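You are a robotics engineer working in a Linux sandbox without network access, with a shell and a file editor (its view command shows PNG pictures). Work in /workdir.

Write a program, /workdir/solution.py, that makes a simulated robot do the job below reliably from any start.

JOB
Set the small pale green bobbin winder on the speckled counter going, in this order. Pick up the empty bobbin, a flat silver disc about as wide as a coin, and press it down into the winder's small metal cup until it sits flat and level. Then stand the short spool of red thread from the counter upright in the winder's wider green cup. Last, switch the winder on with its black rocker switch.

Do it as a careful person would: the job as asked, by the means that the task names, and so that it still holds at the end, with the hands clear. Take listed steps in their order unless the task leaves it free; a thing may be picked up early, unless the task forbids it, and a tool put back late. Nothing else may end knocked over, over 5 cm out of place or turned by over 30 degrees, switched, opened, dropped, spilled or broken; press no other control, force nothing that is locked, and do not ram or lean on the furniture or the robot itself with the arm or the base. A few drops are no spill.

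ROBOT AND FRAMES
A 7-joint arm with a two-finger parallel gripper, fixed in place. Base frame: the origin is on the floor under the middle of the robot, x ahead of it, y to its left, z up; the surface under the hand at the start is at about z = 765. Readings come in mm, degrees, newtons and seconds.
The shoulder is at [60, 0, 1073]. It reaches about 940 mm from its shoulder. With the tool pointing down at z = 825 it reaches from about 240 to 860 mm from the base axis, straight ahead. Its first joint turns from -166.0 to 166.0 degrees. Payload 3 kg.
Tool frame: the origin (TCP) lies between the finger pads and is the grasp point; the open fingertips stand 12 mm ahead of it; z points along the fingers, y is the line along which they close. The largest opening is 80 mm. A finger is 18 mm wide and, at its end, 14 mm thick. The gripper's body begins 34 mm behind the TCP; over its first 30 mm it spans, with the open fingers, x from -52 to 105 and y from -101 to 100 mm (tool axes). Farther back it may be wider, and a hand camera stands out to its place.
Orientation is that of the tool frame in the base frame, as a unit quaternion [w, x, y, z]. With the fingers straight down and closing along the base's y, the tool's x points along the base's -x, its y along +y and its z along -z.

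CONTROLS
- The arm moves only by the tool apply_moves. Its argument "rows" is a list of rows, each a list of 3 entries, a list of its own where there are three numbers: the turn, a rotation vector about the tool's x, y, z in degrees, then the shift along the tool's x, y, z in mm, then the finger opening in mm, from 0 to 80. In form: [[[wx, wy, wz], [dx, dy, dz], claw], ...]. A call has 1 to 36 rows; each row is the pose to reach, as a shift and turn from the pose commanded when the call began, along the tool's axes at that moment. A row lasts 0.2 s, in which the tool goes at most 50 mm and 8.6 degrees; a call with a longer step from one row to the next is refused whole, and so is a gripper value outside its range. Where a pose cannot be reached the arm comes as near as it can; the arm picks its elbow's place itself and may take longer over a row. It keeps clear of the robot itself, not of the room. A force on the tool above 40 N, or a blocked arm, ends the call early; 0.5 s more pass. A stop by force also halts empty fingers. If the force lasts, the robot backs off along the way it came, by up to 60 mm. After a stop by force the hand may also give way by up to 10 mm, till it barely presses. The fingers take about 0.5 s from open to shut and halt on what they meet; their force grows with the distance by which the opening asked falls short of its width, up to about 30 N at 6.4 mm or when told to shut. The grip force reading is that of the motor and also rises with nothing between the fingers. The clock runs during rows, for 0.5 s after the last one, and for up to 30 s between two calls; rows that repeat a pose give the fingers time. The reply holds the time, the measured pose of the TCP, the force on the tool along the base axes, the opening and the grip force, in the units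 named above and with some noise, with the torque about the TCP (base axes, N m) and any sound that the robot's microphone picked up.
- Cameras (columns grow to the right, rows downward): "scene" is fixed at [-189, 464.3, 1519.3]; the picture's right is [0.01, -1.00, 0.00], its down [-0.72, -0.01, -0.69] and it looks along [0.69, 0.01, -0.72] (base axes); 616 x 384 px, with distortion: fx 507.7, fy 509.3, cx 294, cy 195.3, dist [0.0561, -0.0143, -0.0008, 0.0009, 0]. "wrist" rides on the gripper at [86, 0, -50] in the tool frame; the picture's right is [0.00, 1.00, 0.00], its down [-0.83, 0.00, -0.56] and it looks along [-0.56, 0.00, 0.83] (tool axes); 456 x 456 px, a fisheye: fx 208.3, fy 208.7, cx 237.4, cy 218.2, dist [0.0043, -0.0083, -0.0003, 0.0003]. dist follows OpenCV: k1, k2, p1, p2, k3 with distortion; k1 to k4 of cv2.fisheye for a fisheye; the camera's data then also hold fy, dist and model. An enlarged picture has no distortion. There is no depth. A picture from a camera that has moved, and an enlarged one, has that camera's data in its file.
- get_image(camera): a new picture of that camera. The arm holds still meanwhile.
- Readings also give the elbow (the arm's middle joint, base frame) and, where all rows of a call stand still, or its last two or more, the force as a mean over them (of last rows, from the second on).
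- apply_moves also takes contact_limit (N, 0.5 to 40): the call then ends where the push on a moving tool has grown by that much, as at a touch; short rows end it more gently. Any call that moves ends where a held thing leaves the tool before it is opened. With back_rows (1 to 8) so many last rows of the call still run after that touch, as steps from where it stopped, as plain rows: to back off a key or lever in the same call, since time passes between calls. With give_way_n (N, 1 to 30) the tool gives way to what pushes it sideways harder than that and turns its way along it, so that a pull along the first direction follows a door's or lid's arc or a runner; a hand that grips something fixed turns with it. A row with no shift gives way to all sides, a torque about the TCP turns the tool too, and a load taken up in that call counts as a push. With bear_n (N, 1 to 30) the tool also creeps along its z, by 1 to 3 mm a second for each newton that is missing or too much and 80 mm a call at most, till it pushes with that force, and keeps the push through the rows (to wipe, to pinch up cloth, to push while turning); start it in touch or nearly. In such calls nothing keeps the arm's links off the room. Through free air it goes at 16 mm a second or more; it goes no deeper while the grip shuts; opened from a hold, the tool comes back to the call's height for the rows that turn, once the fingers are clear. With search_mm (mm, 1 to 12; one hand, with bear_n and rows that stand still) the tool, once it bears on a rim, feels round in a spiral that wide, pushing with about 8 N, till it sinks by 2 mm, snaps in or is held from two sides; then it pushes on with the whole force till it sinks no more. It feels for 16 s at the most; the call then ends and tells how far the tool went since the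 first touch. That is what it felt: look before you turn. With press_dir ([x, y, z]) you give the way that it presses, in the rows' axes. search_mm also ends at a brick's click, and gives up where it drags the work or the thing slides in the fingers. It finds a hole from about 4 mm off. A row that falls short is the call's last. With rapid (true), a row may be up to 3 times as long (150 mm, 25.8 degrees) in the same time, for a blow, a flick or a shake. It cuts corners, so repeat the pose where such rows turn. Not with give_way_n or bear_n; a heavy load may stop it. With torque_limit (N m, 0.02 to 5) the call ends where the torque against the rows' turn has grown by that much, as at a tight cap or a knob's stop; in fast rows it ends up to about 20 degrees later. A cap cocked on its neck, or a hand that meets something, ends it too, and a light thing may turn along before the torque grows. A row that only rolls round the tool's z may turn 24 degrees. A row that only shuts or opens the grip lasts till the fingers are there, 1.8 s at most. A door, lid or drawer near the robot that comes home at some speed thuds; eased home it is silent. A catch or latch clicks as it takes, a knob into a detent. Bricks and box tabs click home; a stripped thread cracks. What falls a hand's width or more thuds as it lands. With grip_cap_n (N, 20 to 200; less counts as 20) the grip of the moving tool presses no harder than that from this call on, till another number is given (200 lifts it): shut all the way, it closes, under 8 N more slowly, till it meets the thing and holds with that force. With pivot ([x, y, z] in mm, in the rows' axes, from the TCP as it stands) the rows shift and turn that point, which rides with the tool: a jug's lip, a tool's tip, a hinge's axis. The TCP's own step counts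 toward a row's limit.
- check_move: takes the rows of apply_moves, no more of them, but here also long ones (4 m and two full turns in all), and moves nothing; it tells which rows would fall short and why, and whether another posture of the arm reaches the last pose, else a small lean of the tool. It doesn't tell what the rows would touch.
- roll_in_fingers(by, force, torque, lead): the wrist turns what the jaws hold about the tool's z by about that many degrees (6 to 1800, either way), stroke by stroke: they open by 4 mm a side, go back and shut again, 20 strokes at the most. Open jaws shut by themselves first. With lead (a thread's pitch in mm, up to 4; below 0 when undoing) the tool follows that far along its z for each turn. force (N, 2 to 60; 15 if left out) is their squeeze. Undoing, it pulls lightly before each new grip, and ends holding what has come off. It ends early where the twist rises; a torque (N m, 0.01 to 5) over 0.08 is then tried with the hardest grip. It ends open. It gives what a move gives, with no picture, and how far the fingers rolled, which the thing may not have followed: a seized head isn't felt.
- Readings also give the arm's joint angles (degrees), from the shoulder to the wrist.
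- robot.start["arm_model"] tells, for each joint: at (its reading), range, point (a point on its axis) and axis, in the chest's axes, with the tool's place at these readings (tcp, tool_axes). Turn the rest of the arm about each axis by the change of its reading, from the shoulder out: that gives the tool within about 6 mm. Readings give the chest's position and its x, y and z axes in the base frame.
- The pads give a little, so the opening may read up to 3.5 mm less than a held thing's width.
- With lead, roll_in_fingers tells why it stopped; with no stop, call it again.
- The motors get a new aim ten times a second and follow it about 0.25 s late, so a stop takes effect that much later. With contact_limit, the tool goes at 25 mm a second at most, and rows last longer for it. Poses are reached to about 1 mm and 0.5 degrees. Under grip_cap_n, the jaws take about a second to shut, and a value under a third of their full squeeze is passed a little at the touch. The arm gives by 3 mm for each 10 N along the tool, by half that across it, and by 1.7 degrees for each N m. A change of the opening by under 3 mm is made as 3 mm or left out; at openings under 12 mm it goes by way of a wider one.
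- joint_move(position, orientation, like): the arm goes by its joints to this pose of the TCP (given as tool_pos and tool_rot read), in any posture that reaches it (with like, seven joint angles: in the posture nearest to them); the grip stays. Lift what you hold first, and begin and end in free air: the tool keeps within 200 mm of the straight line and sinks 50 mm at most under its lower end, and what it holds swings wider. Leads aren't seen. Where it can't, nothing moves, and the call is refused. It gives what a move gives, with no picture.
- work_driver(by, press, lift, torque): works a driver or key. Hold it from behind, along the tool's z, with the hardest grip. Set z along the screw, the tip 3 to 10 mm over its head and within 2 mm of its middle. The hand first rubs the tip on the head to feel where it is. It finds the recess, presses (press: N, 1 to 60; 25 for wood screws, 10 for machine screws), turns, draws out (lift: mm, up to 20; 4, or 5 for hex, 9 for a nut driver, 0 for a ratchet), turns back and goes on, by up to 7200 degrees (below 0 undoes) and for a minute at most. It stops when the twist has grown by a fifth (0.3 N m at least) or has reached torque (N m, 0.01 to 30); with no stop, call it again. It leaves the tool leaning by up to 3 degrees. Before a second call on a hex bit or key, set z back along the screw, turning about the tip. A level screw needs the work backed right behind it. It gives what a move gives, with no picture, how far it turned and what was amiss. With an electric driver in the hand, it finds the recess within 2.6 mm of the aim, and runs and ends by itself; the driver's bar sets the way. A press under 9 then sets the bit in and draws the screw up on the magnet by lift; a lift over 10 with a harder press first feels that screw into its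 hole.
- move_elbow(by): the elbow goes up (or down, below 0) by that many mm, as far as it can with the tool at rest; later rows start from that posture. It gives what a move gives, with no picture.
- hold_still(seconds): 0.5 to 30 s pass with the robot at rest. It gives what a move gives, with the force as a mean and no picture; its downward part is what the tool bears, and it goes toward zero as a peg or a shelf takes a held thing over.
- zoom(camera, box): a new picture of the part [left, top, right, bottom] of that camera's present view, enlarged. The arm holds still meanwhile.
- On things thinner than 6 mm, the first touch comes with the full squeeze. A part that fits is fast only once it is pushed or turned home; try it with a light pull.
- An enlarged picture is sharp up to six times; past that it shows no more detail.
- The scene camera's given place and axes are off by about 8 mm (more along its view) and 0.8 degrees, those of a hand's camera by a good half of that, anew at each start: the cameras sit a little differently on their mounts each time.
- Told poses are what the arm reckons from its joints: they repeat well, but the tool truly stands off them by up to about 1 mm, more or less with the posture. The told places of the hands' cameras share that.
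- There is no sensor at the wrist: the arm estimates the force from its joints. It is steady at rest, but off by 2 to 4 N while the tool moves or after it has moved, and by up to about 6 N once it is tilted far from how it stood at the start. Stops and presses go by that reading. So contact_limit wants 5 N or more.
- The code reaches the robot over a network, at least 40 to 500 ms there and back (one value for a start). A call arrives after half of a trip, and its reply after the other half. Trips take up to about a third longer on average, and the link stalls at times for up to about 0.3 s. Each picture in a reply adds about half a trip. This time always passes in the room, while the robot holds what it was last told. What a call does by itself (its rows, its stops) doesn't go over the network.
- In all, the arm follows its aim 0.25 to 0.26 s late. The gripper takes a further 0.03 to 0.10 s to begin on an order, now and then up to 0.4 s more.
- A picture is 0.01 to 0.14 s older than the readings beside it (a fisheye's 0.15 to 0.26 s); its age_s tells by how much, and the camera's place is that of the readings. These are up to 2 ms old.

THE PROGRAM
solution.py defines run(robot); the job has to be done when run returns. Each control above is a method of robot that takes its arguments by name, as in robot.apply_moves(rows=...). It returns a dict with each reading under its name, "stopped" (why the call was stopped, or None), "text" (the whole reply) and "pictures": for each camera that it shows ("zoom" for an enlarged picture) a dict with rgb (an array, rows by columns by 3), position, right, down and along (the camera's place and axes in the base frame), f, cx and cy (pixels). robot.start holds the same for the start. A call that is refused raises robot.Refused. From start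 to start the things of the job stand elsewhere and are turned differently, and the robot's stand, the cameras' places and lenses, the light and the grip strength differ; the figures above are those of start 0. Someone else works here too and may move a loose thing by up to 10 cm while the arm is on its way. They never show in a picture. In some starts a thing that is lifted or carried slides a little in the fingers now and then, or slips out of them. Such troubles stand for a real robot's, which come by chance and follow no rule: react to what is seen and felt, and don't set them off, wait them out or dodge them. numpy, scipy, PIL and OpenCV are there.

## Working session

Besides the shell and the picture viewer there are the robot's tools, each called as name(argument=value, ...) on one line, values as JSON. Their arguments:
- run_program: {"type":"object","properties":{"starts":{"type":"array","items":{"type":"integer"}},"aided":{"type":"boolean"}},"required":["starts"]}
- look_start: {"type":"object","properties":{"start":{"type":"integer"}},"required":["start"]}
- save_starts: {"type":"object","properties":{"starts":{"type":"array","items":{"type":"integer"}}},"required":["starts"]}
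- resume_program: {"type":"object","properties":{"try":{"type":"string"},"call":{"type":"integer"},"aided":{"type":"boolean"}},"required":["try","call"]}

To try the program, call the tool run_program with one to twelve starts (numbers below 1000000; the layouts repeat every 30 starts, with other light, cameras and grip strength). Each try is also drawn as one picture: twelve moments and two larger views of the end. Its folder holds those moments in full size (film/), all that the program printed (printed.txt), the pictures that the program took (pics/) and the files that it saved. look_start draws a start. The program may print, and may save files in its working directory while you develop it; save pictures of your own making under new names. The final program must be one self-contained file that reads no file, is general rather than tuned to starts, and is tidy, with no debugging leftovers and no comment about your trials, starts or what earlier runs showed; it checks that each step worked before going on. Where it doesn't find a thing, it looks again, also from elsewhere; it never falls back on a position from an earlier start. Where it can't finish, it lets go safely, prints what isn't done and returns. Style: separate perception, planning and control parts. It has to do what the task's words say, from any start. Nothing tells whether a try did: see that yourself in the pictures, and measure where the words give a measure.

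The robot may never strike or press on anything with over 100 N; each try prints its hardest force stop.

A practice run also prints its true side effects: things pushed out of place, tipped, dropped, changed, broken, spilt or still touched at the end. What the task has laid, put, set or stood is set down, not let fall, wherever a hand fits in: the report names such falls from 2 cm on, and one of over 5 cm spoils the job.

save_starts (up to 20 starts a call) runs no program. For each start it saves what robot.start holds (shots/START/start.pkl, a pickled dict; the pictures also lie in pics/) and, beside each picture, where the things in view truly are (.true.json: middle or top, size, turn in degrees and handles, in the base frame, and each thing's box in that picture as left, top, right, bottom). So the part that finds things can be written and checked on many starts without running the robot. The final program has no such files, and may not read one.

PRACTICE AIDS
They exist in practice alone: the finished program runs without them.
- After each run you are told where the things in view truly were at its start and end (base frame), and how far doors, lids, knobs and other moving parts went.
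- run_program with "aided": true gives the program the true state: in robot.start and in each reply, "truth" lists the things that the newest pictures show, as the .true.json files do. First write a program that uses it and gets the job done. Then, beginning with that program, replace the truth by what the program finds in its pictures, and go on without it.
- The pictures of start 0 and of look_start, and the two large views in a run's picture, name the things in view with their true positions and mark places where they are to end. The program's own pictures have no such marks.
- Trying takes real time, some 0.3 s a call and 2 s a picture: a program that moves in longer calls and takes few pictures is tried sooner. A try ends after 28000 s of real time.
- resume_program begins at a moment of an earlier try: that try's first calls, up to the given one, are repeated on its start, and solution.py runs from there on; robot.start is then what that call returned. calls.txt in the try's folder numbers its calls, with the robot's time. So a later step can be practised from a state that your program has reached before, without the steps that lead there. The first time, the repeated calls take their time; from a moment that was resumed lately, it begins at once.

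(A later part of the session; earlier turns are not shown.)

View /workdir/m0.png

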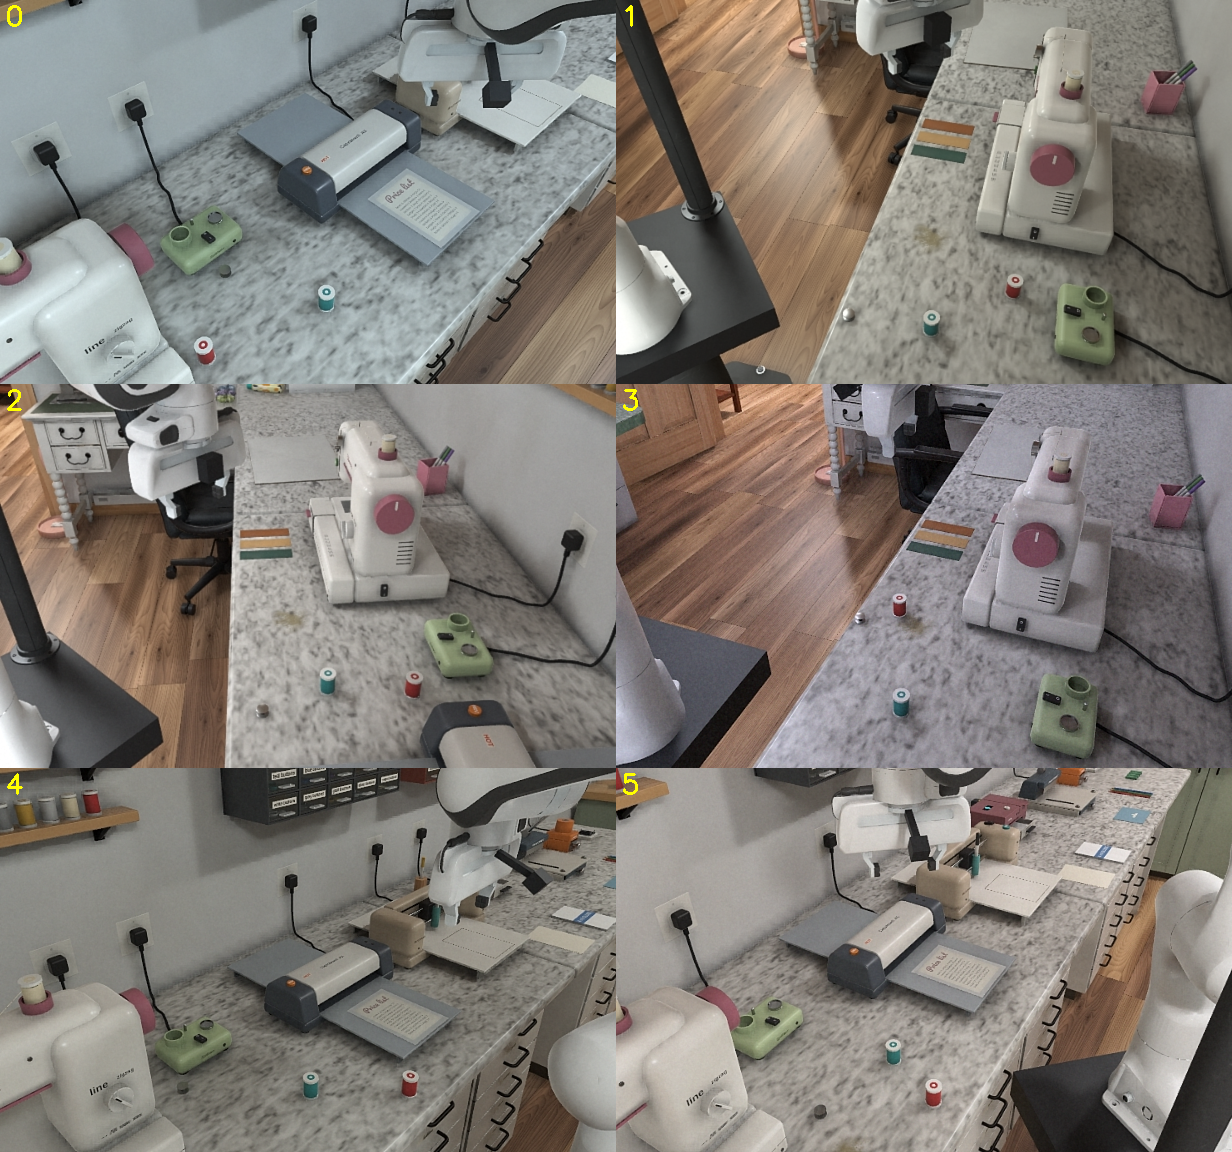

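View /workdir/m1.png

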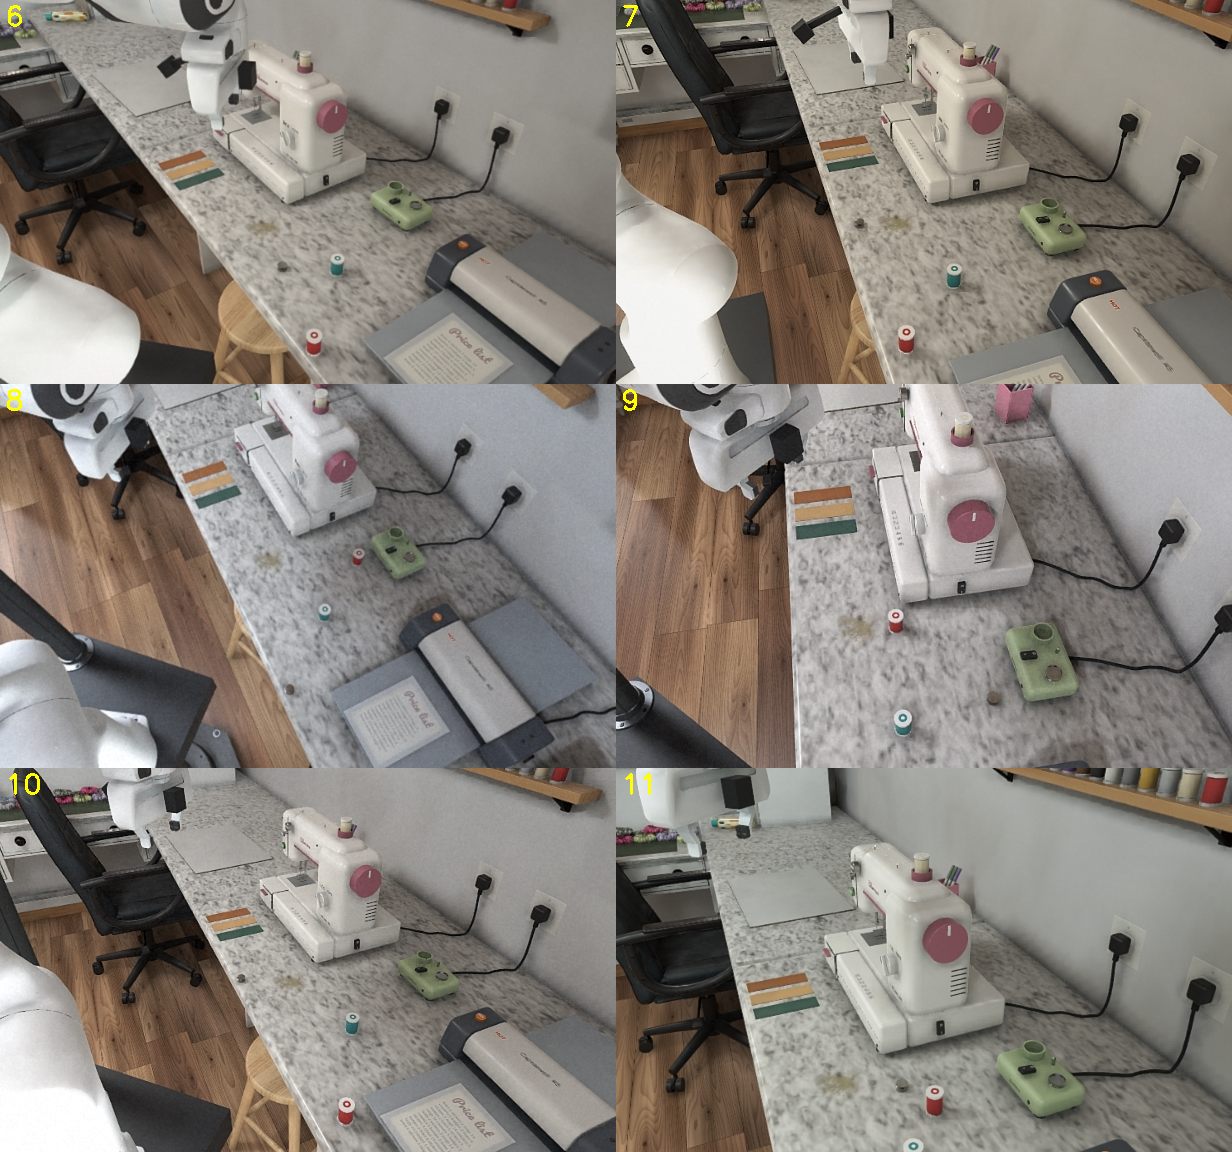

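View /workdir/m2.png

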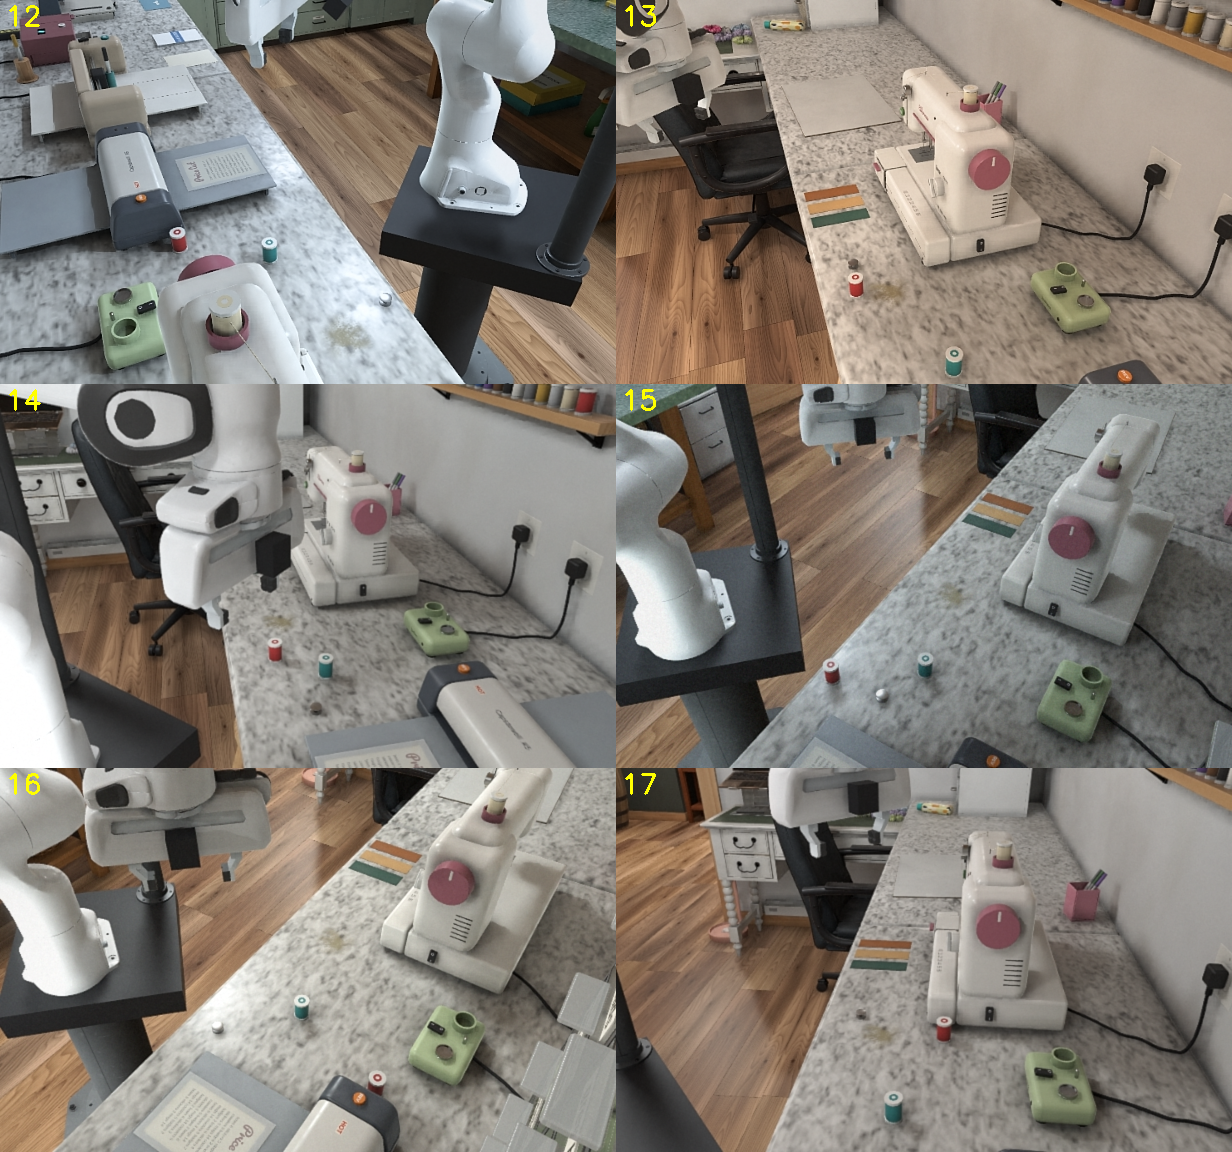

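View /workdir/m3.png

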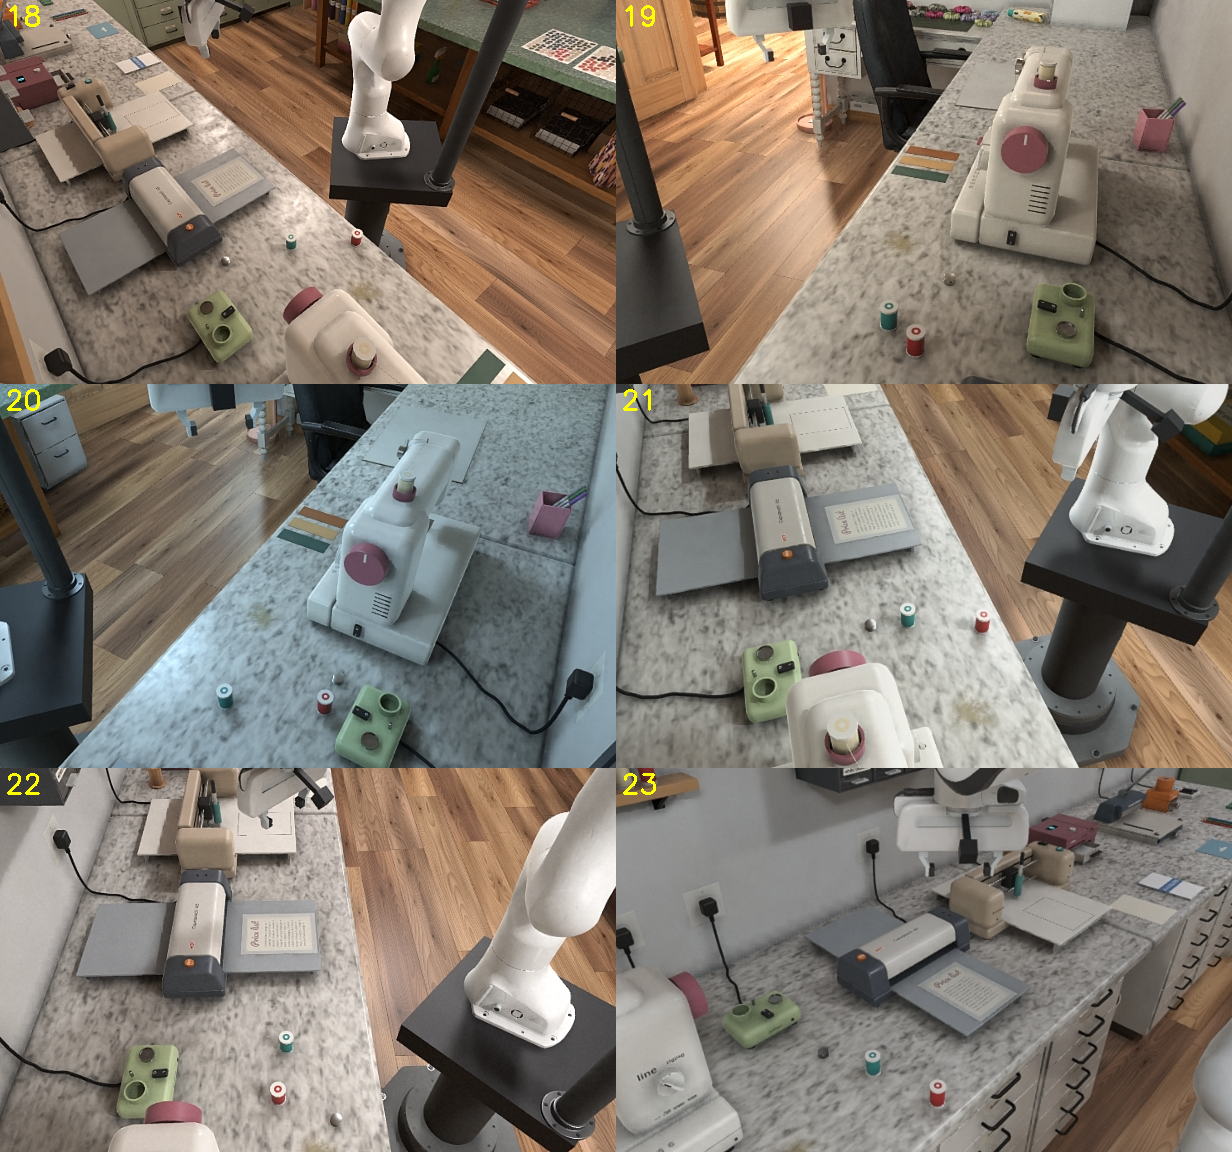

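View /workdir/m4.png

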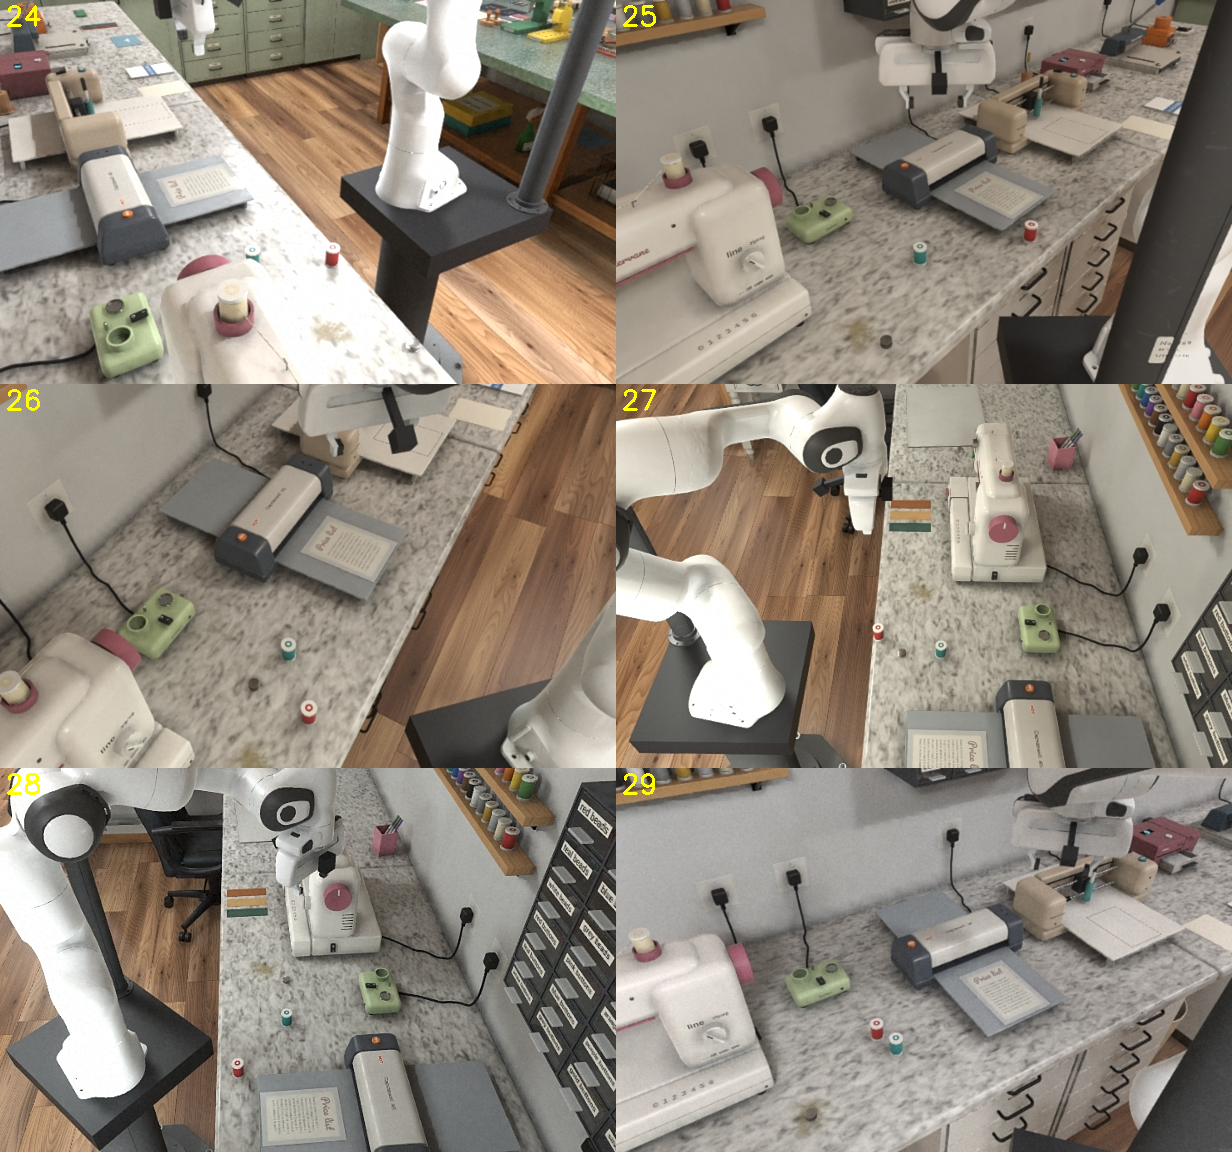

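```bash
cd /workdir; cat > tab2.py <<'E'
import pickle,json,numpy as np
seen={}
for i in range(30):
    s=pickle.load(open(f'shots/{i}/start.pkl','rb'))
    t=json.load(open(f'shots/{i}/pics/000_scene.true.json'))['things']
    t2=json.load(open(f'shots/{i}/pics/000_wrist.true.json'))['things']
    seat=t[1]; yaw=np.radians(seat['yaw'])
    R=np.array([[np.cos(yaw),-np.sin(yaw),0],[np.sin(yaw),np.cos(yaw),0],[0,0,1]])
    o=np.array(seat['top'])-R@np.array([38,5,0]); o[2]=765
    L=lambda p:np.round(R.T@(np.array(p)-o)).astype(int).tolist()
    print(i,'yaw',seat['yaw'],'bob',L(t[0]['centre']),'spool',L(t[2]['centre']),'base',L([0,0,765]),'tool',L(s['tool_pos']),'r hold',round(np.hypot(t[3]['top'][0],t[3]['top'][1])), 'cam',L(s['pictures']['scene']['position']), 'f %.0f %.0f'%(s['pictures']['scene']['f'],s['pictures']['wrist']['f']))
    for x in t+t2:
        if x['name'] in('empty bobbin',): continue
        if x is t[2] or (x['name']=='thread spool' and x['centre']==t[2]['centre']): continue
        k=(x['name'],tuple(int(round(v/20)) for v in L(x.get('centre',x.get('top')))))
        if k not in seen: seen[k]=(L(x.get('centre',x.get('top'))),x.get('size'),x.get('yaw',0)-seat['yaw'] if 'yaw' in x else None,[L(h) for h in x.get('handles',[])], x.get('moves'), x.get('shut_open'))
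for k in sorted(seen): print(k[0],seen[k])
E
python3 tab2.py; python3 -c "
import json
for x in json.load(open('/workdir/shots/5/pics/000_scene.true.json'))['things']:
    if 'winder' in x['name']: print(x)"
```

```text
0 yaw -45.0 bob [-10, -77, 6] spool [-132, -183, 21] base [170, -760, 0] tool [297, -292, 332] r hold 797 cam [-292, -565, 754] f 508 208
1 yaw -45.0 bob [80, -395, 6] spool [-43, -122, 21] base [120, -810, 0] tool [-165, -332, 385] r hold 834 cam [541, -169, 788] f 518 208
2 yaw -45.0 bob [111, -363, 6] spool [90, -105, 21] base [120, -810, 0] tool [-63, -451, 311] r hold 834 cam [713, -363, 661] f 525 208
3 yaw -90.0 bob [-114, -404, 6] spool [-158, -338, 21] base [220, -710, 0] tool [-177, -345, 361] r hold 764 cam [590, -49, 690] f 525 208
4 yaw -90.0 bob [-80, -72, 6] spool [194, -374, 21] base [120, -760, 0] tool [277, -392, 338] r hold 785 cam [-455, -736, 663] f 525 208
5 yaw -45.0 bob [-93, -211, 6] spool [25, -359, 21] base [220, -710, 0] tool [145, -231, 357] r hold 764 cam [-502, -641, 703] f 525 208
6 yaw -45.0 bob [-2, -337, 6] spool [194, -399, 21] base [120, -810, 0] tool [-85, -396, 352] r hold 834 cam [595, -715, 724] f 475 208
7 yaw -90.0 bob [-155, -380, 6] spool [179, -379, 21] base [170, -760, 0] tool [-127, -360, 374] r hold 797 cam [667, -536, 699] f 497 208
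8 yaw -45.0 bob [192, -401, 6] spool [-31, -98, 21] base [120, -810, 0] tool [-236, -519, 355] r hold 834 cam [438, -515, 909] f 421 208
9 yaw -45.0 bob [46, -94, 6] spool [-123, -230, 21] base [170, -710, 0] tool [-201, -385, 329] r hold 748 cam [411, -294, 796] f 525 208
10 yaw -45.0 bob [-193, -408, 6] spool [252, -369, 21] base [170, -810, 0] tool [-226, -530, 376] r hold 845 cam [661, -650, 686] f 448 208
11 yaw -45.0 bob [-85, -207, 6] spool [-16, -180, 21] base [120, -711, 0] tool [-229, -414, 404] r hold 737 cam [542, -447, 597] f 525 208
12 yaw -45.0 bob [-97, -392, 6] spool [160, -106, 21] base [120, -760, 0] tool [91, -276, 390] r hold 785 cam [-585, -34, 672] f 525 208
13 yaw -45.0 bob [-228, -349, 6] spool [-149, -360, 21] base [170, -810, 0] tool [-267, -599, 337] r hold 845 cam [571, -484, 696] f 525 208
14 yaw -45.0 bob [160, -291, 6] spool [-2, -333, 21] base [170, -760, 0] tool [318, -415, 326] r hold 797 cam [837, -457, 620] f 525 208
15 yaw -45.0 bob [155, -287, 6] spool [167, -385, 21] base [170, -760, 0] tool [-75, -467, 311] r hold 797 cam [592, 31, 762] f 525 208
16 yaw -45.0 bob [181, -358, 6] spool [138, -64, 21] base [170, -760, 0] tool [223, -320, 380] r hold 797 cam [583, 74, 760] f 525 208
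17 yaw -45.0 bob [-193, -346, 6] spool [-133, -182, 21] base [170, -760, 0] tool [-55, -324, 386] r hold 797 cam [644, -176, 584] f 525 208
18 yaw -45.0 bob [136, -95, 6] spool [-26, -385, 21] base [220, -760, 0] tool [422, -300, 389] r hold 811 cam [-357, 79, 788] f 370 208
19 yaw -45.0 bob [-59, -187, 6] spool [105, -198, 21] base [170, -810, 0] tool [-161, -496, 335] r hold 845 cam [634, -43, 600] f 525 208
20 yaw -45.0 bob [-68, -94, 6] spool [-3, -91, 21] base [220, -760, 0] tool [-158, -370, 400] r hold 811 cam [421, 72, 760] f 470 208
21 yaw -45.0 bob [80, -181, 6] spool [20, -377, 21] base [220, -810, 0] tool [25, -489, 351] r hold 859 cam [-519, -83, 761] f 525 208
22 yaw -45.0 bob [-79, -334, 6] spool [-34, -233, 21] base [170, -760, 0] tool [406, -255, 309] r hold 797 cam [-411, -240, 836] f 477 208
23 yaw -45.0 bob [33, -150, 6] spool [98, -382, 21] base [170, -810, 0] tool [245, -284, 355] r hold 845 cam [-381, -777, 707] f 525 208
24 yaw -90.0 bob [-220, -403, 6] spool [7, -389, 21] base [170, -760, 0] tool [308, -243, 369] r hold 797 cam [-586, 12, 648] f 486 208
25 yaw -45.0 bob [-119, -353, 6] spool [287, -371, 21] base [120, -711, 0] tool [140, -226, 325] r hold 737 cam [-458, -755, 652] f 470 208
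26 yaw -45.0 bob [-14, -227, 6] spool [-21, -342, 21] base [120, -760, 0] tool [216, -301, 411] r hold 785 cam [-368, -510, 854] f 525 208
27 yaw -90.0 bob [71, -347, 6] spool [20, -409, 21] base [170, -760, 0] tool [-33, -415, 377] r hold 797 cam [815, -289, 1103] f 525 208
28 yaw -45.0 bob [-83, -239, 6] spool [213, -373, 21] base [119, -710, 0] tool [-54, -183, 347] r hold 737 cam [935, -308, 1020] f 525 208
29 yaw -45.0 bob [-132, -303, 6] spool [54, -197, 21] base [220, -760, 0] tool [428, -253, 326] r hold 811 cam [-196, -786, 743] f 461 208
bobbin winder ([0, 1, 29], [130.0, 90.0, 58.0], 0.0, [], None, None)
bobbin winder bobbin seat ([38, 5, 46], [24.0, 24.0], 0.0, [], None, None)
bobbin winder power switch ([0, -25, 48], None, None, [[0, -35, 53]], 'turns', [-7.0, 7.0])
bobbin winder spindle cup ([38, 5, 46], None, None, [], 'turns', [0.0, 360.0])
bobbin winder spool holder ([-35, 10, 43], [31.0, 31.0], 0.0, [], None, None)
bobbin winder spool holder ([-36, 11, 43], [31.0, 31.0], 0.0, [], None, None)
button ([374, 147, 385], [22.0, 22.0, 3.0], -19.0, [], None, None)
button ([401, 146, 385], [22.0, 22.0, 3.0], 5.0, [], None, None)
button ([472, 146, 385], [22.0, 22.0, 3.0], 57.0, [], None, None)
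card in a laminating pouch ([350, -240, 30], [125.0, 170.0, 1.0], 0.0, [], None, None)
grey buttons drawer ([472, 170, 397], None, None, [[473, 99, 391]], 'slides', [0.0, 101.0])
grey buttons drawer ([472, 171, 397], None, None, [[472, 99, 391]], 'slides', [0.0, 101.0])
laminator ([349, -70, 45], [320.0, 520.0, 90.0], 0.0, [], None, None)
laminator ([350, -71, 45], [320.0, 520.0, 90.0], 0.0, [], None, None)
laminator ([350, -69, 45], [320.0, 520.0, 90.0], 0.0, [], None, None)
laminator reverse button ([215, -60, 93], None, None, [[215, -60, 96]], 'slides', [0.0, 3.0])
leather bookmark ([-455, -339, 1], [40.0, 130.0, 2.0], 0.0, [], None, None)
leather bookmark ([-400, -340, 1], [40.0, 130.0, 2.0], 0.0, [], None, None)
plotter pen ([771, -76, 99], [10.0, 10.0, 123.0], 90.0, [], None, None)
sewing machine ([-371, -87, 150], [400.0, 255.0, 300.0], 0.0, [], None, None)
sewing machine ([-369, -87, 150], [400.0, 255.0, 300.0], 0.0, [], None, None)
sewing machine foot lever ([-439, -100, 168], None, None, [[-425, -100, 168]], 'turns', [0.0, 40.0])
sewing machine handwheel ([-156, -100, 220], None, None, [[-154, -100, 220]], 'turns', [0.0, 360.0])
sewing machine power switch ([-165, -99, 40], None, None, [[-160, -100, 31]], 'turns', [-7.0, 7.0])
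sewing machine reverse button ([-520, -153, 220], None, None, [[-520, -156, 220]], 'slides', [0.0, 3.0])
sewing machine start button ([-520, -153, 185], None, None, [[-520, -156, 185]], 'slides', [0.0, 3.0])
sewing machine stitch dial ([-235, -169, 150], None, None, [[-235, -176, 150]], 'turns', [0.0, 70.0])
thread spool ([-280, -90, 306], [28.0, 28.0, 42.0], 90.0, [], None, None)
thread spool ([-86, 228, 456], [28.0, 28.0, 42.0], 5.0, [], None, None)
thread spool ([-48, 226, 456], [28.0, 28.0, 42.0], 4.0, [], None, None)
thread spool ([-7, 226, 456], [28.0, 28.0, 42.0], 5.0, [], None, None)
thread spool ([69, -250, 21], [28.0, 28.0, 42.0], 90.0, [], None, None)
thread spool ([70, -250, 21], [28.0, 28.0, 42.0], 90.0, [], None, None)
white buttons drawer ([375, 170, 397], None, None, [[374, 99, 391]], 'slides', [0.0, 101.0])
white buttons drawer ([374, 171, 397], None, None, [[374, 99, 391]], 'slides', [0.0, 101.0])
{'name': 'bobbin winder bobbin seat', 'top': [377.0, 634.0, 811.0], 'size': [24.0, 24.0], 'yaw': -45.0}
{'name': 'bobbin winder spool holder', 'top': [329.0, 689.0, 808.0], 'size': [31.0, 31.0], 'yaw': -45.0}
{'name': 'bobbin winder power switch', 'centre': [329.0, 640.0, 813.0], 'handles': [[322.0, 633.0, 818.0]], 'moves': 'turns', 'axis': [0.71, -0.71, 0.0], 'pivot': [329.0, 640.0, 811.0], 'now': -7.0, 'shut_open': [-7.0, 7.0], 'box': [149, 249, 165, 258]}
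{'name': 'bobbin winder spindle cup', 'centre': [377.0, 634.0, 811.0], 'moves': 'turns', 'axis': [0.0, 0.0, 1.0], 'pivot': [377.0, 634.0, 810.0], 'now': 0.0, 'shut_open': [0.0, 360.0], 'box': [151, 231, 166, 243]}
{'name': 'bobbin winder', 'centre': [347.0, 658.0, 794.0], 'size': [130.0, 90.0, 58.0], 'yaw': -45.0, 'tilt': 0, 'foot_top_z': [765.0, 823.0], 'box': [114, 229, 187, 292]}
```

```bash
mkdir -p /workdir/dev && cd /workdir && cat > dev/base.py <<'E'
import numpy as np, cv2, pickle, time
from scipy.spatial.transform import Rotation as Rot
def quatR(q): return Rot.from_quat([q[1],q[2],q[3],q[0]]).as_matrix()
def down(yaw):
    """tool pointing down, tool x at heading yaw (deg)"""
    a=np.radians(yaw); x=np.array([np.cos(a),np.sin(a),0]); z=np.array([0,0,-1.]); return np.column_stack([x,np.cross(z,x),z])
class Arm:
    def __init__(s,robot): s.r=robot; s.last=robot.start; s.grip=80
    @property
    def p(s): return np.array(s.last['tool_pos'])
    @property
    def R(s): return quatR(s.last['tool_rot'])
    def go(s,p,R=None,grip=None,step=40,hold=1,**kw):
        R=s.R if R is None else R
        if grip is not None: s.grip=grip
        d=s.R.T@(np.array(p)-s.p); w=np.degrees(Rot.from_matrix(s.R.T@R).as_rotvec())
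        n=max(1,int(np.ceil(max(np.linalg.norm(d)/step,np.linalg.norm(w)/7))))
        rows=[[(w*(i+1)/n).tolist(),(d*(i+1)/n).tolist(),s.grip] for i in range(n)]
        rows+= [rows[-1]]*hold
        s.last=s.r.apply_moves(rows=rows,**kw)
        print('go',np.round(p,1),'->',s.last['tool_pos'],s.last['stopped'],s.last['force'],s.last['gripper_width'],s.last['finger_force'],s.last['joint angles'],list(s.last['pictures']))
        return s.last
def proj(pic,P):
    P=np.atleast_2d(P)-pic['position']; c=np.stack([P@pic['right'],P@pic['down'],P@pic['along']],1)
    m=pic.get('model'); fy=pic.get('fy',pic['f'])
    if m=='fisheye':
        r=np.hypot(c[:,0],c[:,1]); th=np.arctan2(r,c[:,2]); k=pic['dist']
        td=th*(1+k[0]*th**2+k[1]*th**4+k[2]*th**6+k[3]*th**8); x=c[:,0]/r*td; y=c[:,1]/r*td
    else:
        x=c[:,0]/c[:,2]; y=c[:,1]/c[:,2]
        if m=='radial':
            k=pic['dist']; r2=x*x+y*y; g=1+k[0]*r2+k[1]*r2**2+k[4]*r2**3
            x,y=x*g+2*k[2]*x*y+k[3]*(r2+2*x*x), y*g+k[2]*(r2+2*y*y)+2*k[3]*x*y
    return np.stack([pic['cx']+pic['f']*x,pic['cy']+fy*y],1)
def wframe(things):
    seat=[t for t in things if t['name']=='bobbin winder bobbin seat'][0]
    a=np.radians(seat['yaw']); R=np.array([[np.cos(a),-np.sin(a),0],[np.sin(a),np.cos(a),0],[0,0,1]])
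    o=np.array(seat['top'])-R@np.array([38,5,0]); o[2]=765
    return o,R,seat['yaw']
E
cat dev/base.py > solution.py; cat >> solution.py <<'E'
def run(robot):
    a=Arm(robot); tr=robot.start['truth']; print(type(tr), tr if not isinstance(tr,list) else tr[:3])
    o,RW,yaw=wframe(tr); W=lambda *p:o+RW@np.array(p,float)
    log=[]
    def z(cam,P,half,name):
        pic=robot.get_image(camera=cam)['pictures'][cam] if cam not in a.last['pictures'] else a.last['pictures'][cam]
        u,v=proj(pic,P)[0]
        r=robot.zoom(camera=cam,box=[int(u-half),int(v-half),int(u+half),int(v+half)])
        zp=r['pictures']['zoom']; print(name,u,v,{k:(x if k!='rgb' else x.shape) for k,x in zp.items()}); print(r['text'])
        log.append((name,r))
    bob=np.array(tr[0]['centre'])
    z('scene',W(0,0,40),50,'sw'); z('scene',bob,30,'sb')
    a.go(W(0,-100,330),down(yaw-90)); print(a.last['text'])
    a.go(W(0,40,160),down(yaw-90)); z('wrist',W(0,0,42),100,'w1')
    z('wrist',W(38,5,46),40,'w2'); z('wrist',W(-35,10,50),40,'w3'); z('wrist',bob,40,'w4')
    a.go(W(0,0,90),down(yaw-90)); z('wrist',W(0,0,42),130,'w5'); z('wrist',W(38,5,46),50,'w6');z('wrist',W(0,-25,48),50,'w7')
    pickle.dump(log,open('log.pkl','wb'))
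E
```

```text
(no output)
```

run_program(starts=[0], aided=true)

```text
start 0: the program ran to its end; ended at 17 s after 19 calls; force stops 0; side effects: none; picture: runs/003_start0/film.png
truly, at the start (base frame, mm): empty bobbin middle [356.0, 610.0, 771.0], turned -159.0 degrees; bobbin winder bobbin seat top [448.0, 634.0, 811.0], turned -45.0 degrees; thread spool middle [195.0, 621.0, 786.0], turned -74.0 degrees; bobbin winder spool holder top [400.0, 689.0, 808.0], turned -45.0 degrees; bobbin winder power switch middle [400.0, 640.0, 813.0], turned to -7.0 degrees (shut -7.0, open 7.0); card in a laminating pouch middle [495.0, 240.0, 795.0], turned -45.0 degrees; laminator reverse button middle [527.0, 463.0, 858.0], slid to -0.0 (shut 0.0, open 3.0); laminator middle [615.0, 361.0, 810.0], turned -45.0 degrees; thread spool middle [290.0, 431.0, 786.0], turned 45.0 degrees
truly, at the end (base frame, mm): empty bobbin middle [356.0, 610.0, 771.0], turned -159.0 degrees; bobbin winder bobbin seat top [448.0, 634.0, 811.0], turned -45.0 degrees; thread spool middle [195.0, 621.0, 786.0], turned -74.0 degrees; bobbin winder spool holder top [400.0, 689.0, 808.0], turned -45.0 degrees; bobbin winder power switch middle [400.0, 640.0, 813.0], turned to -7.0 degrees (shut -7.0, open 7.0); bobbin winder spindle cup middle [448.0, 634.0, 811.0], turned to 0.0 degrees (shut 0.0, open 360.0); bobbin winder middle [417.0, 658.0, 794.0], turned -45.0 degrees; bobbin winder cord middle [566.0, 761.0, 796.0]; sewing machine power switch middle [230.0, 704.0, 805.0], turned to -7.0 degrees (shut -7.0, open 7.0); laminator reverse button middle [527.0, 463.0, 858.0], slid to -0.0 (shut 0.0, open 3.0); sewing machine handwheel middle [236.0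, 698.0, 985.0], turned to 0.0 degrees (shut 0.0, open 360.0); sewing machine cord middle [426.0, 896.0, 796.0]; bobbin winder plug middle [633.0, 803.0, 925.0], turned -45.0 degrees; thread spool middle [290.0, 431.0, 786.0], turned 45.0 degrees; sewing machine plug middle [506.0, 930.0, 925.0], turned -45.0 degrees; sewing machine stitch dial middle [131.0, 704.0, 915.0], turned to 0.0 degrees (shut 0.0, open 70.0)
truly, parts that move: bobbin winder power switch turns from -7 (shut) to 7 (open) degrees: -7 at the start, -7 to -7 on the way, -7 at the end; laminator reverse button slides from 0 (shut) to 3 (open) mm: -0 at the start, -0 to -0 on the way, -0 at the end; sewing machine handwheel turns from 0 (shut) to 360 (open) degrees: 0 at the start, 0 to 0 on the way, 0 at the end; sewing machine stitch dial turns from 0 (shut) to 70 (open) degrees: 0 at the start, 0 to 0 on the way, 0 at the end; bobbin winder spindle cup turns from 0 (shut) to 360 (open) degrees: 0 at the start, 0 to 0 on the way, 0 at the end; sewing machine power switch turns from -7 (shut) to 7 (open) degrees: -7 at the start, -7 to -7 on the way, -7 at the end
.7, 72.1, 19.8] []
w1 236.81906825082396 148.0104612177059 {'position': array([385.6, 625.8, 976.7]), 'right': array([-0.7065,  0.7077,  0.0012]), 'down': array([0.5864, 0.5846, 0.5606]), 'along': array([ 0.3961,  0.3969, -0.828 ]), 'f': 322.2, 'cx': 231.9, 'cy': 397.1, 'age_s': 0.214, 'rgb': (456, 456, 3)}
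1.55 times; it has an f, cx and cy of its own
w2 191.11685929740895 156.07482612745693 {'position': array([385.6, 625.8, 976.7]), 'right': array([-0.7066,  0.7077,  0.0012]), 'down': array([0.5865, 0.5846, 0.5606]), 'along': array([ 0.3961,  0.3969, -0.8281]), 'f': 985.0, 'cx': 480.7, 'cy': 560.8, 'age_s': 0.219, 'rgb': (456, 456, 3)}
4.73 times; it has an f, cx and cy of its own
w3 279.45984184046233 163.01250053321516 {'position': array([385.6, 625.8, 976.7]), 'right': array([-0.7066,  0.7077,  0.0012]), 'down': array([0.5864, 0.5846, 0.5606]), 'along': array([ 0.3961,  0.3969, -0.828 ]), 'f': 1021.1, 'cx': -4.1, 'cy': 530.5, 'age_s': 0.221, 'rgb': (456, 456, 3)}
4.90 times; it has an f, cx and cy of its own
w4 247.83380747727242 61.82580078420284 {'position': array([385.6, 625.8, 976.7]), 'right': array([-0.7066,  0.7077,  0.0012]), 'down': array([0.5864, 0.5846, 0.5606]), 'along': array([ 0.3961,  0.3969, -0.828 ]), 'f': 563.0, 'cx': 187.0, 'cy': 809.9, 'age_s': 0.226, 'rgb': (456, 456, 3)}
2.70 times; it has an f, cx and cy of its own
go [417.6 657.3 855. ] -> [417.0, 656.5, 855.0] None [0.9, -1.3, 0.3] 80.0 0.0 [52.1, 51.3, 13.3, 73.8, -12.4, 56.3, 22.5] []
w5 235.93465350356146 244.8066830115871 {'position': array([355.6, 596.5, 905.5]), 'right': array([-0.7068,  0.7074,  0.0014]), 'down': array([0.5864, 0.5848, 0.5607]), 'along': array([ 0.3957,  0.3971, -0.8281]), 'f': 240.3, 'cx': 234.0, 'cy': 168.0, 'age_s': 0.223, 'rgb': (456, 456, 3)}
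1.15 times; it has an f, cx and cy of its own
w6 177.25284528556153 254.01005864614936 {'position': array([355.6, 596.5, 905.5]), 'right': array([-0.7068,  0.7074,  0.0014]), 'down': array([0.5864, 0.5847, 0.5607]), 'along': array([ 0.3958,  0.3971, -0.828 ]), 'f': 791.0, 'cx': 495.3, 'cy': 65.2, 'age_s': 0.208, 'rgb': (456, 456, 3)}
3.80 times; it has an f, cx and cy of its own
w7 235.67138033959262 216.99286985737183 {'position': array([355.6, 596.5, 905.5]), 'right': array([-0.7068,  0.7074,  0.0014]), 'down': array([0.5864, 0.5847, 0.5607]), 'along': array([ 0.3958,  0.3971, -0.828 ]), 'f': 911.7, 'cx': 239.0, 'cy': 238.2, 'age_s': 0.203, 'rgb': (456, 456, 3)}
4.38 times; it has an f, cx and cy of its own
```

```bash
cd /workdir; ls -R runs/003_start0; head -c 2500 runs/003_start0/printed.txt | cut -c1-600; cat runs/003_start0/calls.txt | cut -c1-200
```

```text
runs/003_start0:
calls.txt
film
film.png
log.pkl
pics
printed.txt
solution.py

runs/003_start0/film:
00_0s.png
01_0s.png
02_6s.png
03_6s.png
04_6s.png
05_6s.png
06_13s.png
07_13s.png
08_13s.png
09_13s.png
10_17s.png
11_17s.png

runs/003_start0/pics:
000_scene.json
000_scene.png
000_wrist.json
000_wrist.png
001_zoom.json
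001_zoom.png
002_zoom.json
002_zoom.png
006_wrist.json
006_wrist.png
007_zoom.json
007_zoom.png
008_wrist.json
008_wrist.png
009_zoom.json
009_zoom.png
010_wrist.json
010_wrist.png
011_zoom.json
011_zoom.png
012_wrist.json
012_wrist.png
013_zoom.json
013_zoom.png
016_wrist.json
016_wrist.png
017_zoom.json
017_zoom.png
018_wrist.json
018_wrist.png
019_zoom.json
019_zoom.png
020_wrist.json
020_wrist.png
021_zoom.json
021_zoom.png
<class 'list'> [{'name': 'empty bobbin', 'centre': [356.0, 610.0, 771.0], 'size': [21.0, 21.0, 12.0], 'yaw': -159.0, 'tilt': 0, 'foot_top_z': [765.0, 776.0]}, {'name': 'bobbin winder bobbin seat', 'top': [448.0, 634.0, 811.0], 'size': [24.0, 24.0], 'yaw': -45.0}, {'name': 'thread spool', 'centre': [195.0, 621.0, 786.0], 'size': [28.0, 28.0, 42.0], 'yaw': -74.0, 'tilt': 0, 'foot_top_z': [765.0, 807.0]}]
sw 193.5652368742356 225.3227671350919 {'position': array([-189. ,  464.3, 1519.3]), 'right': array([ 0.0131, -0.9999,  0.    ]), 'down': array([-0.7214, -0.0094, -0.6924]), 'along': array([ 0.6924,  0.0091, -0.7215]), 'f': 1962.9, 'cx': 697.1, 'cy': 78.0, 'age_s': 0.015, 'rgb': (385, 616, 3)}
3.87 times; it has an f, cx and cy of its own
sb 217.30801139888132 263.9289953753289 {'position': array([-189. ,  464.3, 1519.3]), 'right': array([ 0.0131, -0.9999,  0.    ]), 'down': array([-0.7214, -0.0094, -0.6924]), 'along': array([ 0.6924,  0.0091, -0.7215]), 'f': 3270.7, 'cx': 803.0, 'cy': -241.7, 'age_s': 0.029, 'rgb': (385, 616, 3)}
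6.44 times; it has an f, cx and cy of its own
go [ 346.9  586.6 1095. ] -> [346.4, 586.6, 1094.8] None [0.8, -1.9, 0.8] 80.0 0.0 [49.0, 18.5, 17.4, 91.1, -5.8, 71.3, 22.6] []
time_s: 3.9
tool_pos: [346.4, 586.6, 1094.8]
tool_rot: [-0.001, -0.382, 0.924, 0.0]
force: [0.8, -1.9, 0.8]
wrist_torque: [0.13, 0.02, -0.09]
gripper_width: 80.0
finger_force: 0.0
joint angles: [49.0, 18.5, 17.4, 91.1, -5.8, 71.3, 22.6]
elbow: [156.3, 148.0, 1347.9]
joints allow a turn about the tool's z of: [100.0, -240.0]
chest position: [0.0, 0.1, 1073.0]
chest axes: [[1.0, 0.0001, 0.0], [-0.0001, 1.0, 0.0], [0.0, 0.0, 1.0]]
go [445.9 685.6 925. ] -> [447.2, 686.1, 926.3] None [1.1, -2.9, 1.4] 80.0 0.1 [53.8, 57.5, 13.2, 51.6, -11.7, 72.1, 19.8] []
w1 236.81906825082396 148.0104612177059 {'position': array([385.6, 625.8, 976.7]), 'right': array([-0.7065,  0.7077,  0.0012]), 'down': array([0.5864, 0.5846, 0.5606]), 'along': array([ 0.3961,  0.3969, -0.828 ]), 'f': 322.2, 'cx': 231.9, 'cy': 397.1, 'age_s': 0.214, 'rgb': (456, 456, 3)}
1.55 times; it has an f, cx and cy of its own
w2 191.11685929740895 156.07482612745693 {'position': array([385.6, 625.8, 976.7]), 'right': array([-0.7066,  0.7077,  0.0012]), 'down': array([0.5865, 0.5846, 0.5606]), 'along': array([ 0.3961,  0.3969, -0.8281]), 'f': 985.0, 'cx': 480.7, 'cy': 560.8, 'age_s': 0.219, 'rgb': (456, 456, 3)}
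4.73 times; it has an f, cx and cy of its own
w3 279.45984184046233 163.01250053321516 {'positi
1 0.2 s zoom
2 0.8 s zoom
3 3.9 s apply_moves
4 6.4 s apply_moves
5 6.9 s get_image
6 7.5 s zoom
7 8.1 s get_image
8 8.7 s zoom
9 9.2 s get_image
10 9.8 s zoom
11 10.5 s get_image
12 11.1 s zoom
13 13.0 s apply_moves
14 13.5 s get_image
15 14.1 s zoom
16 14.7 s get_image
17 15.2 s zoom
18 15.8 s get_image
19 16.4 s zoom
```

View /workdir/runs/003_start0/film.png

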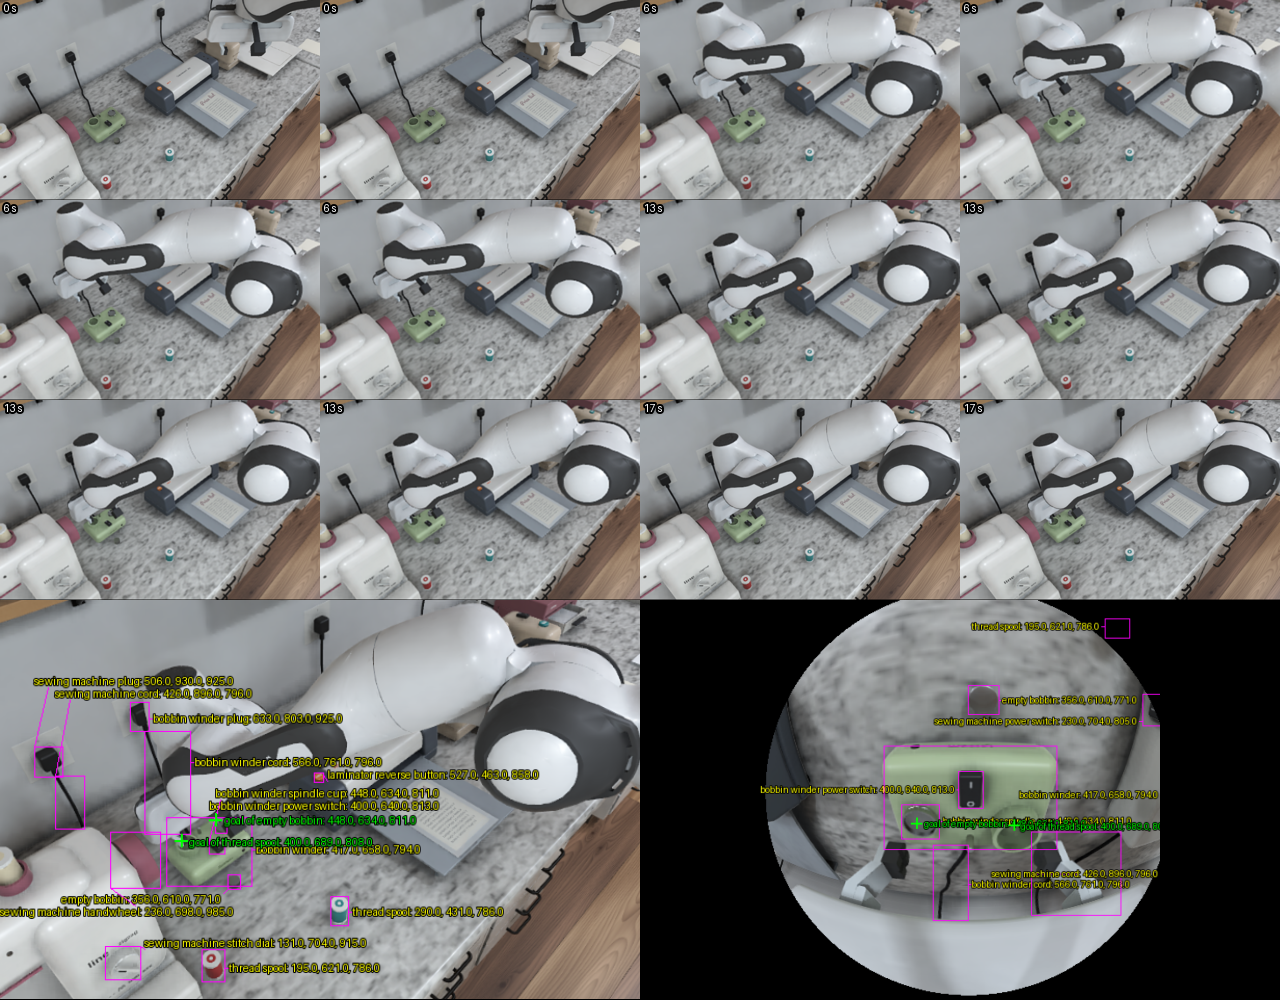

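```bash
cd /workdir; cat > dev/mont.py <<'E'
import sys,cv2,numpy as np
def mont(files,out,cols=3,size=456,labels=None):
    ims=[]
    for k,f in enumerate(files):
        im=cv2.imread(f) if isinstance(f,str) else f.copy()
        s=size/max(im.shape[:2]); im=cv2.resize(im,None,fx=s,fy=s,interpolation=cv2.INTER_AREA if s<1 else cv2.INTER_CUBIC)
        c=np.zeros((size,size,3),np.uint8); c[:im.shape[0],:im.shape[1]]=im[:size,:size]
        lab=labels[k] if labels else (f.split('/')[-1][:-4] if isinstance(f,str) else str(k))
        cv2.putText(c,lab,(3,14),0,0.45,(0,255,255),1); ims.append(c)
    while len(ims)%cols: ims.append(np.zeros_like(ims[0]))
    cv2.imwrite(out,np.vstack([np.hstack(ims[i:i+cols]) for i in range(0,len(ims),cols)]))
if __name__=='__main__':
    mont(sys.argv[4:],sys.argv[1],int(sys.argv[2]),int(sys.argv[3]))
E
python3 dev/mont.py v.png 3 456 runs/003_start0/pics/*zoom.png
```

```text
(no output)
```

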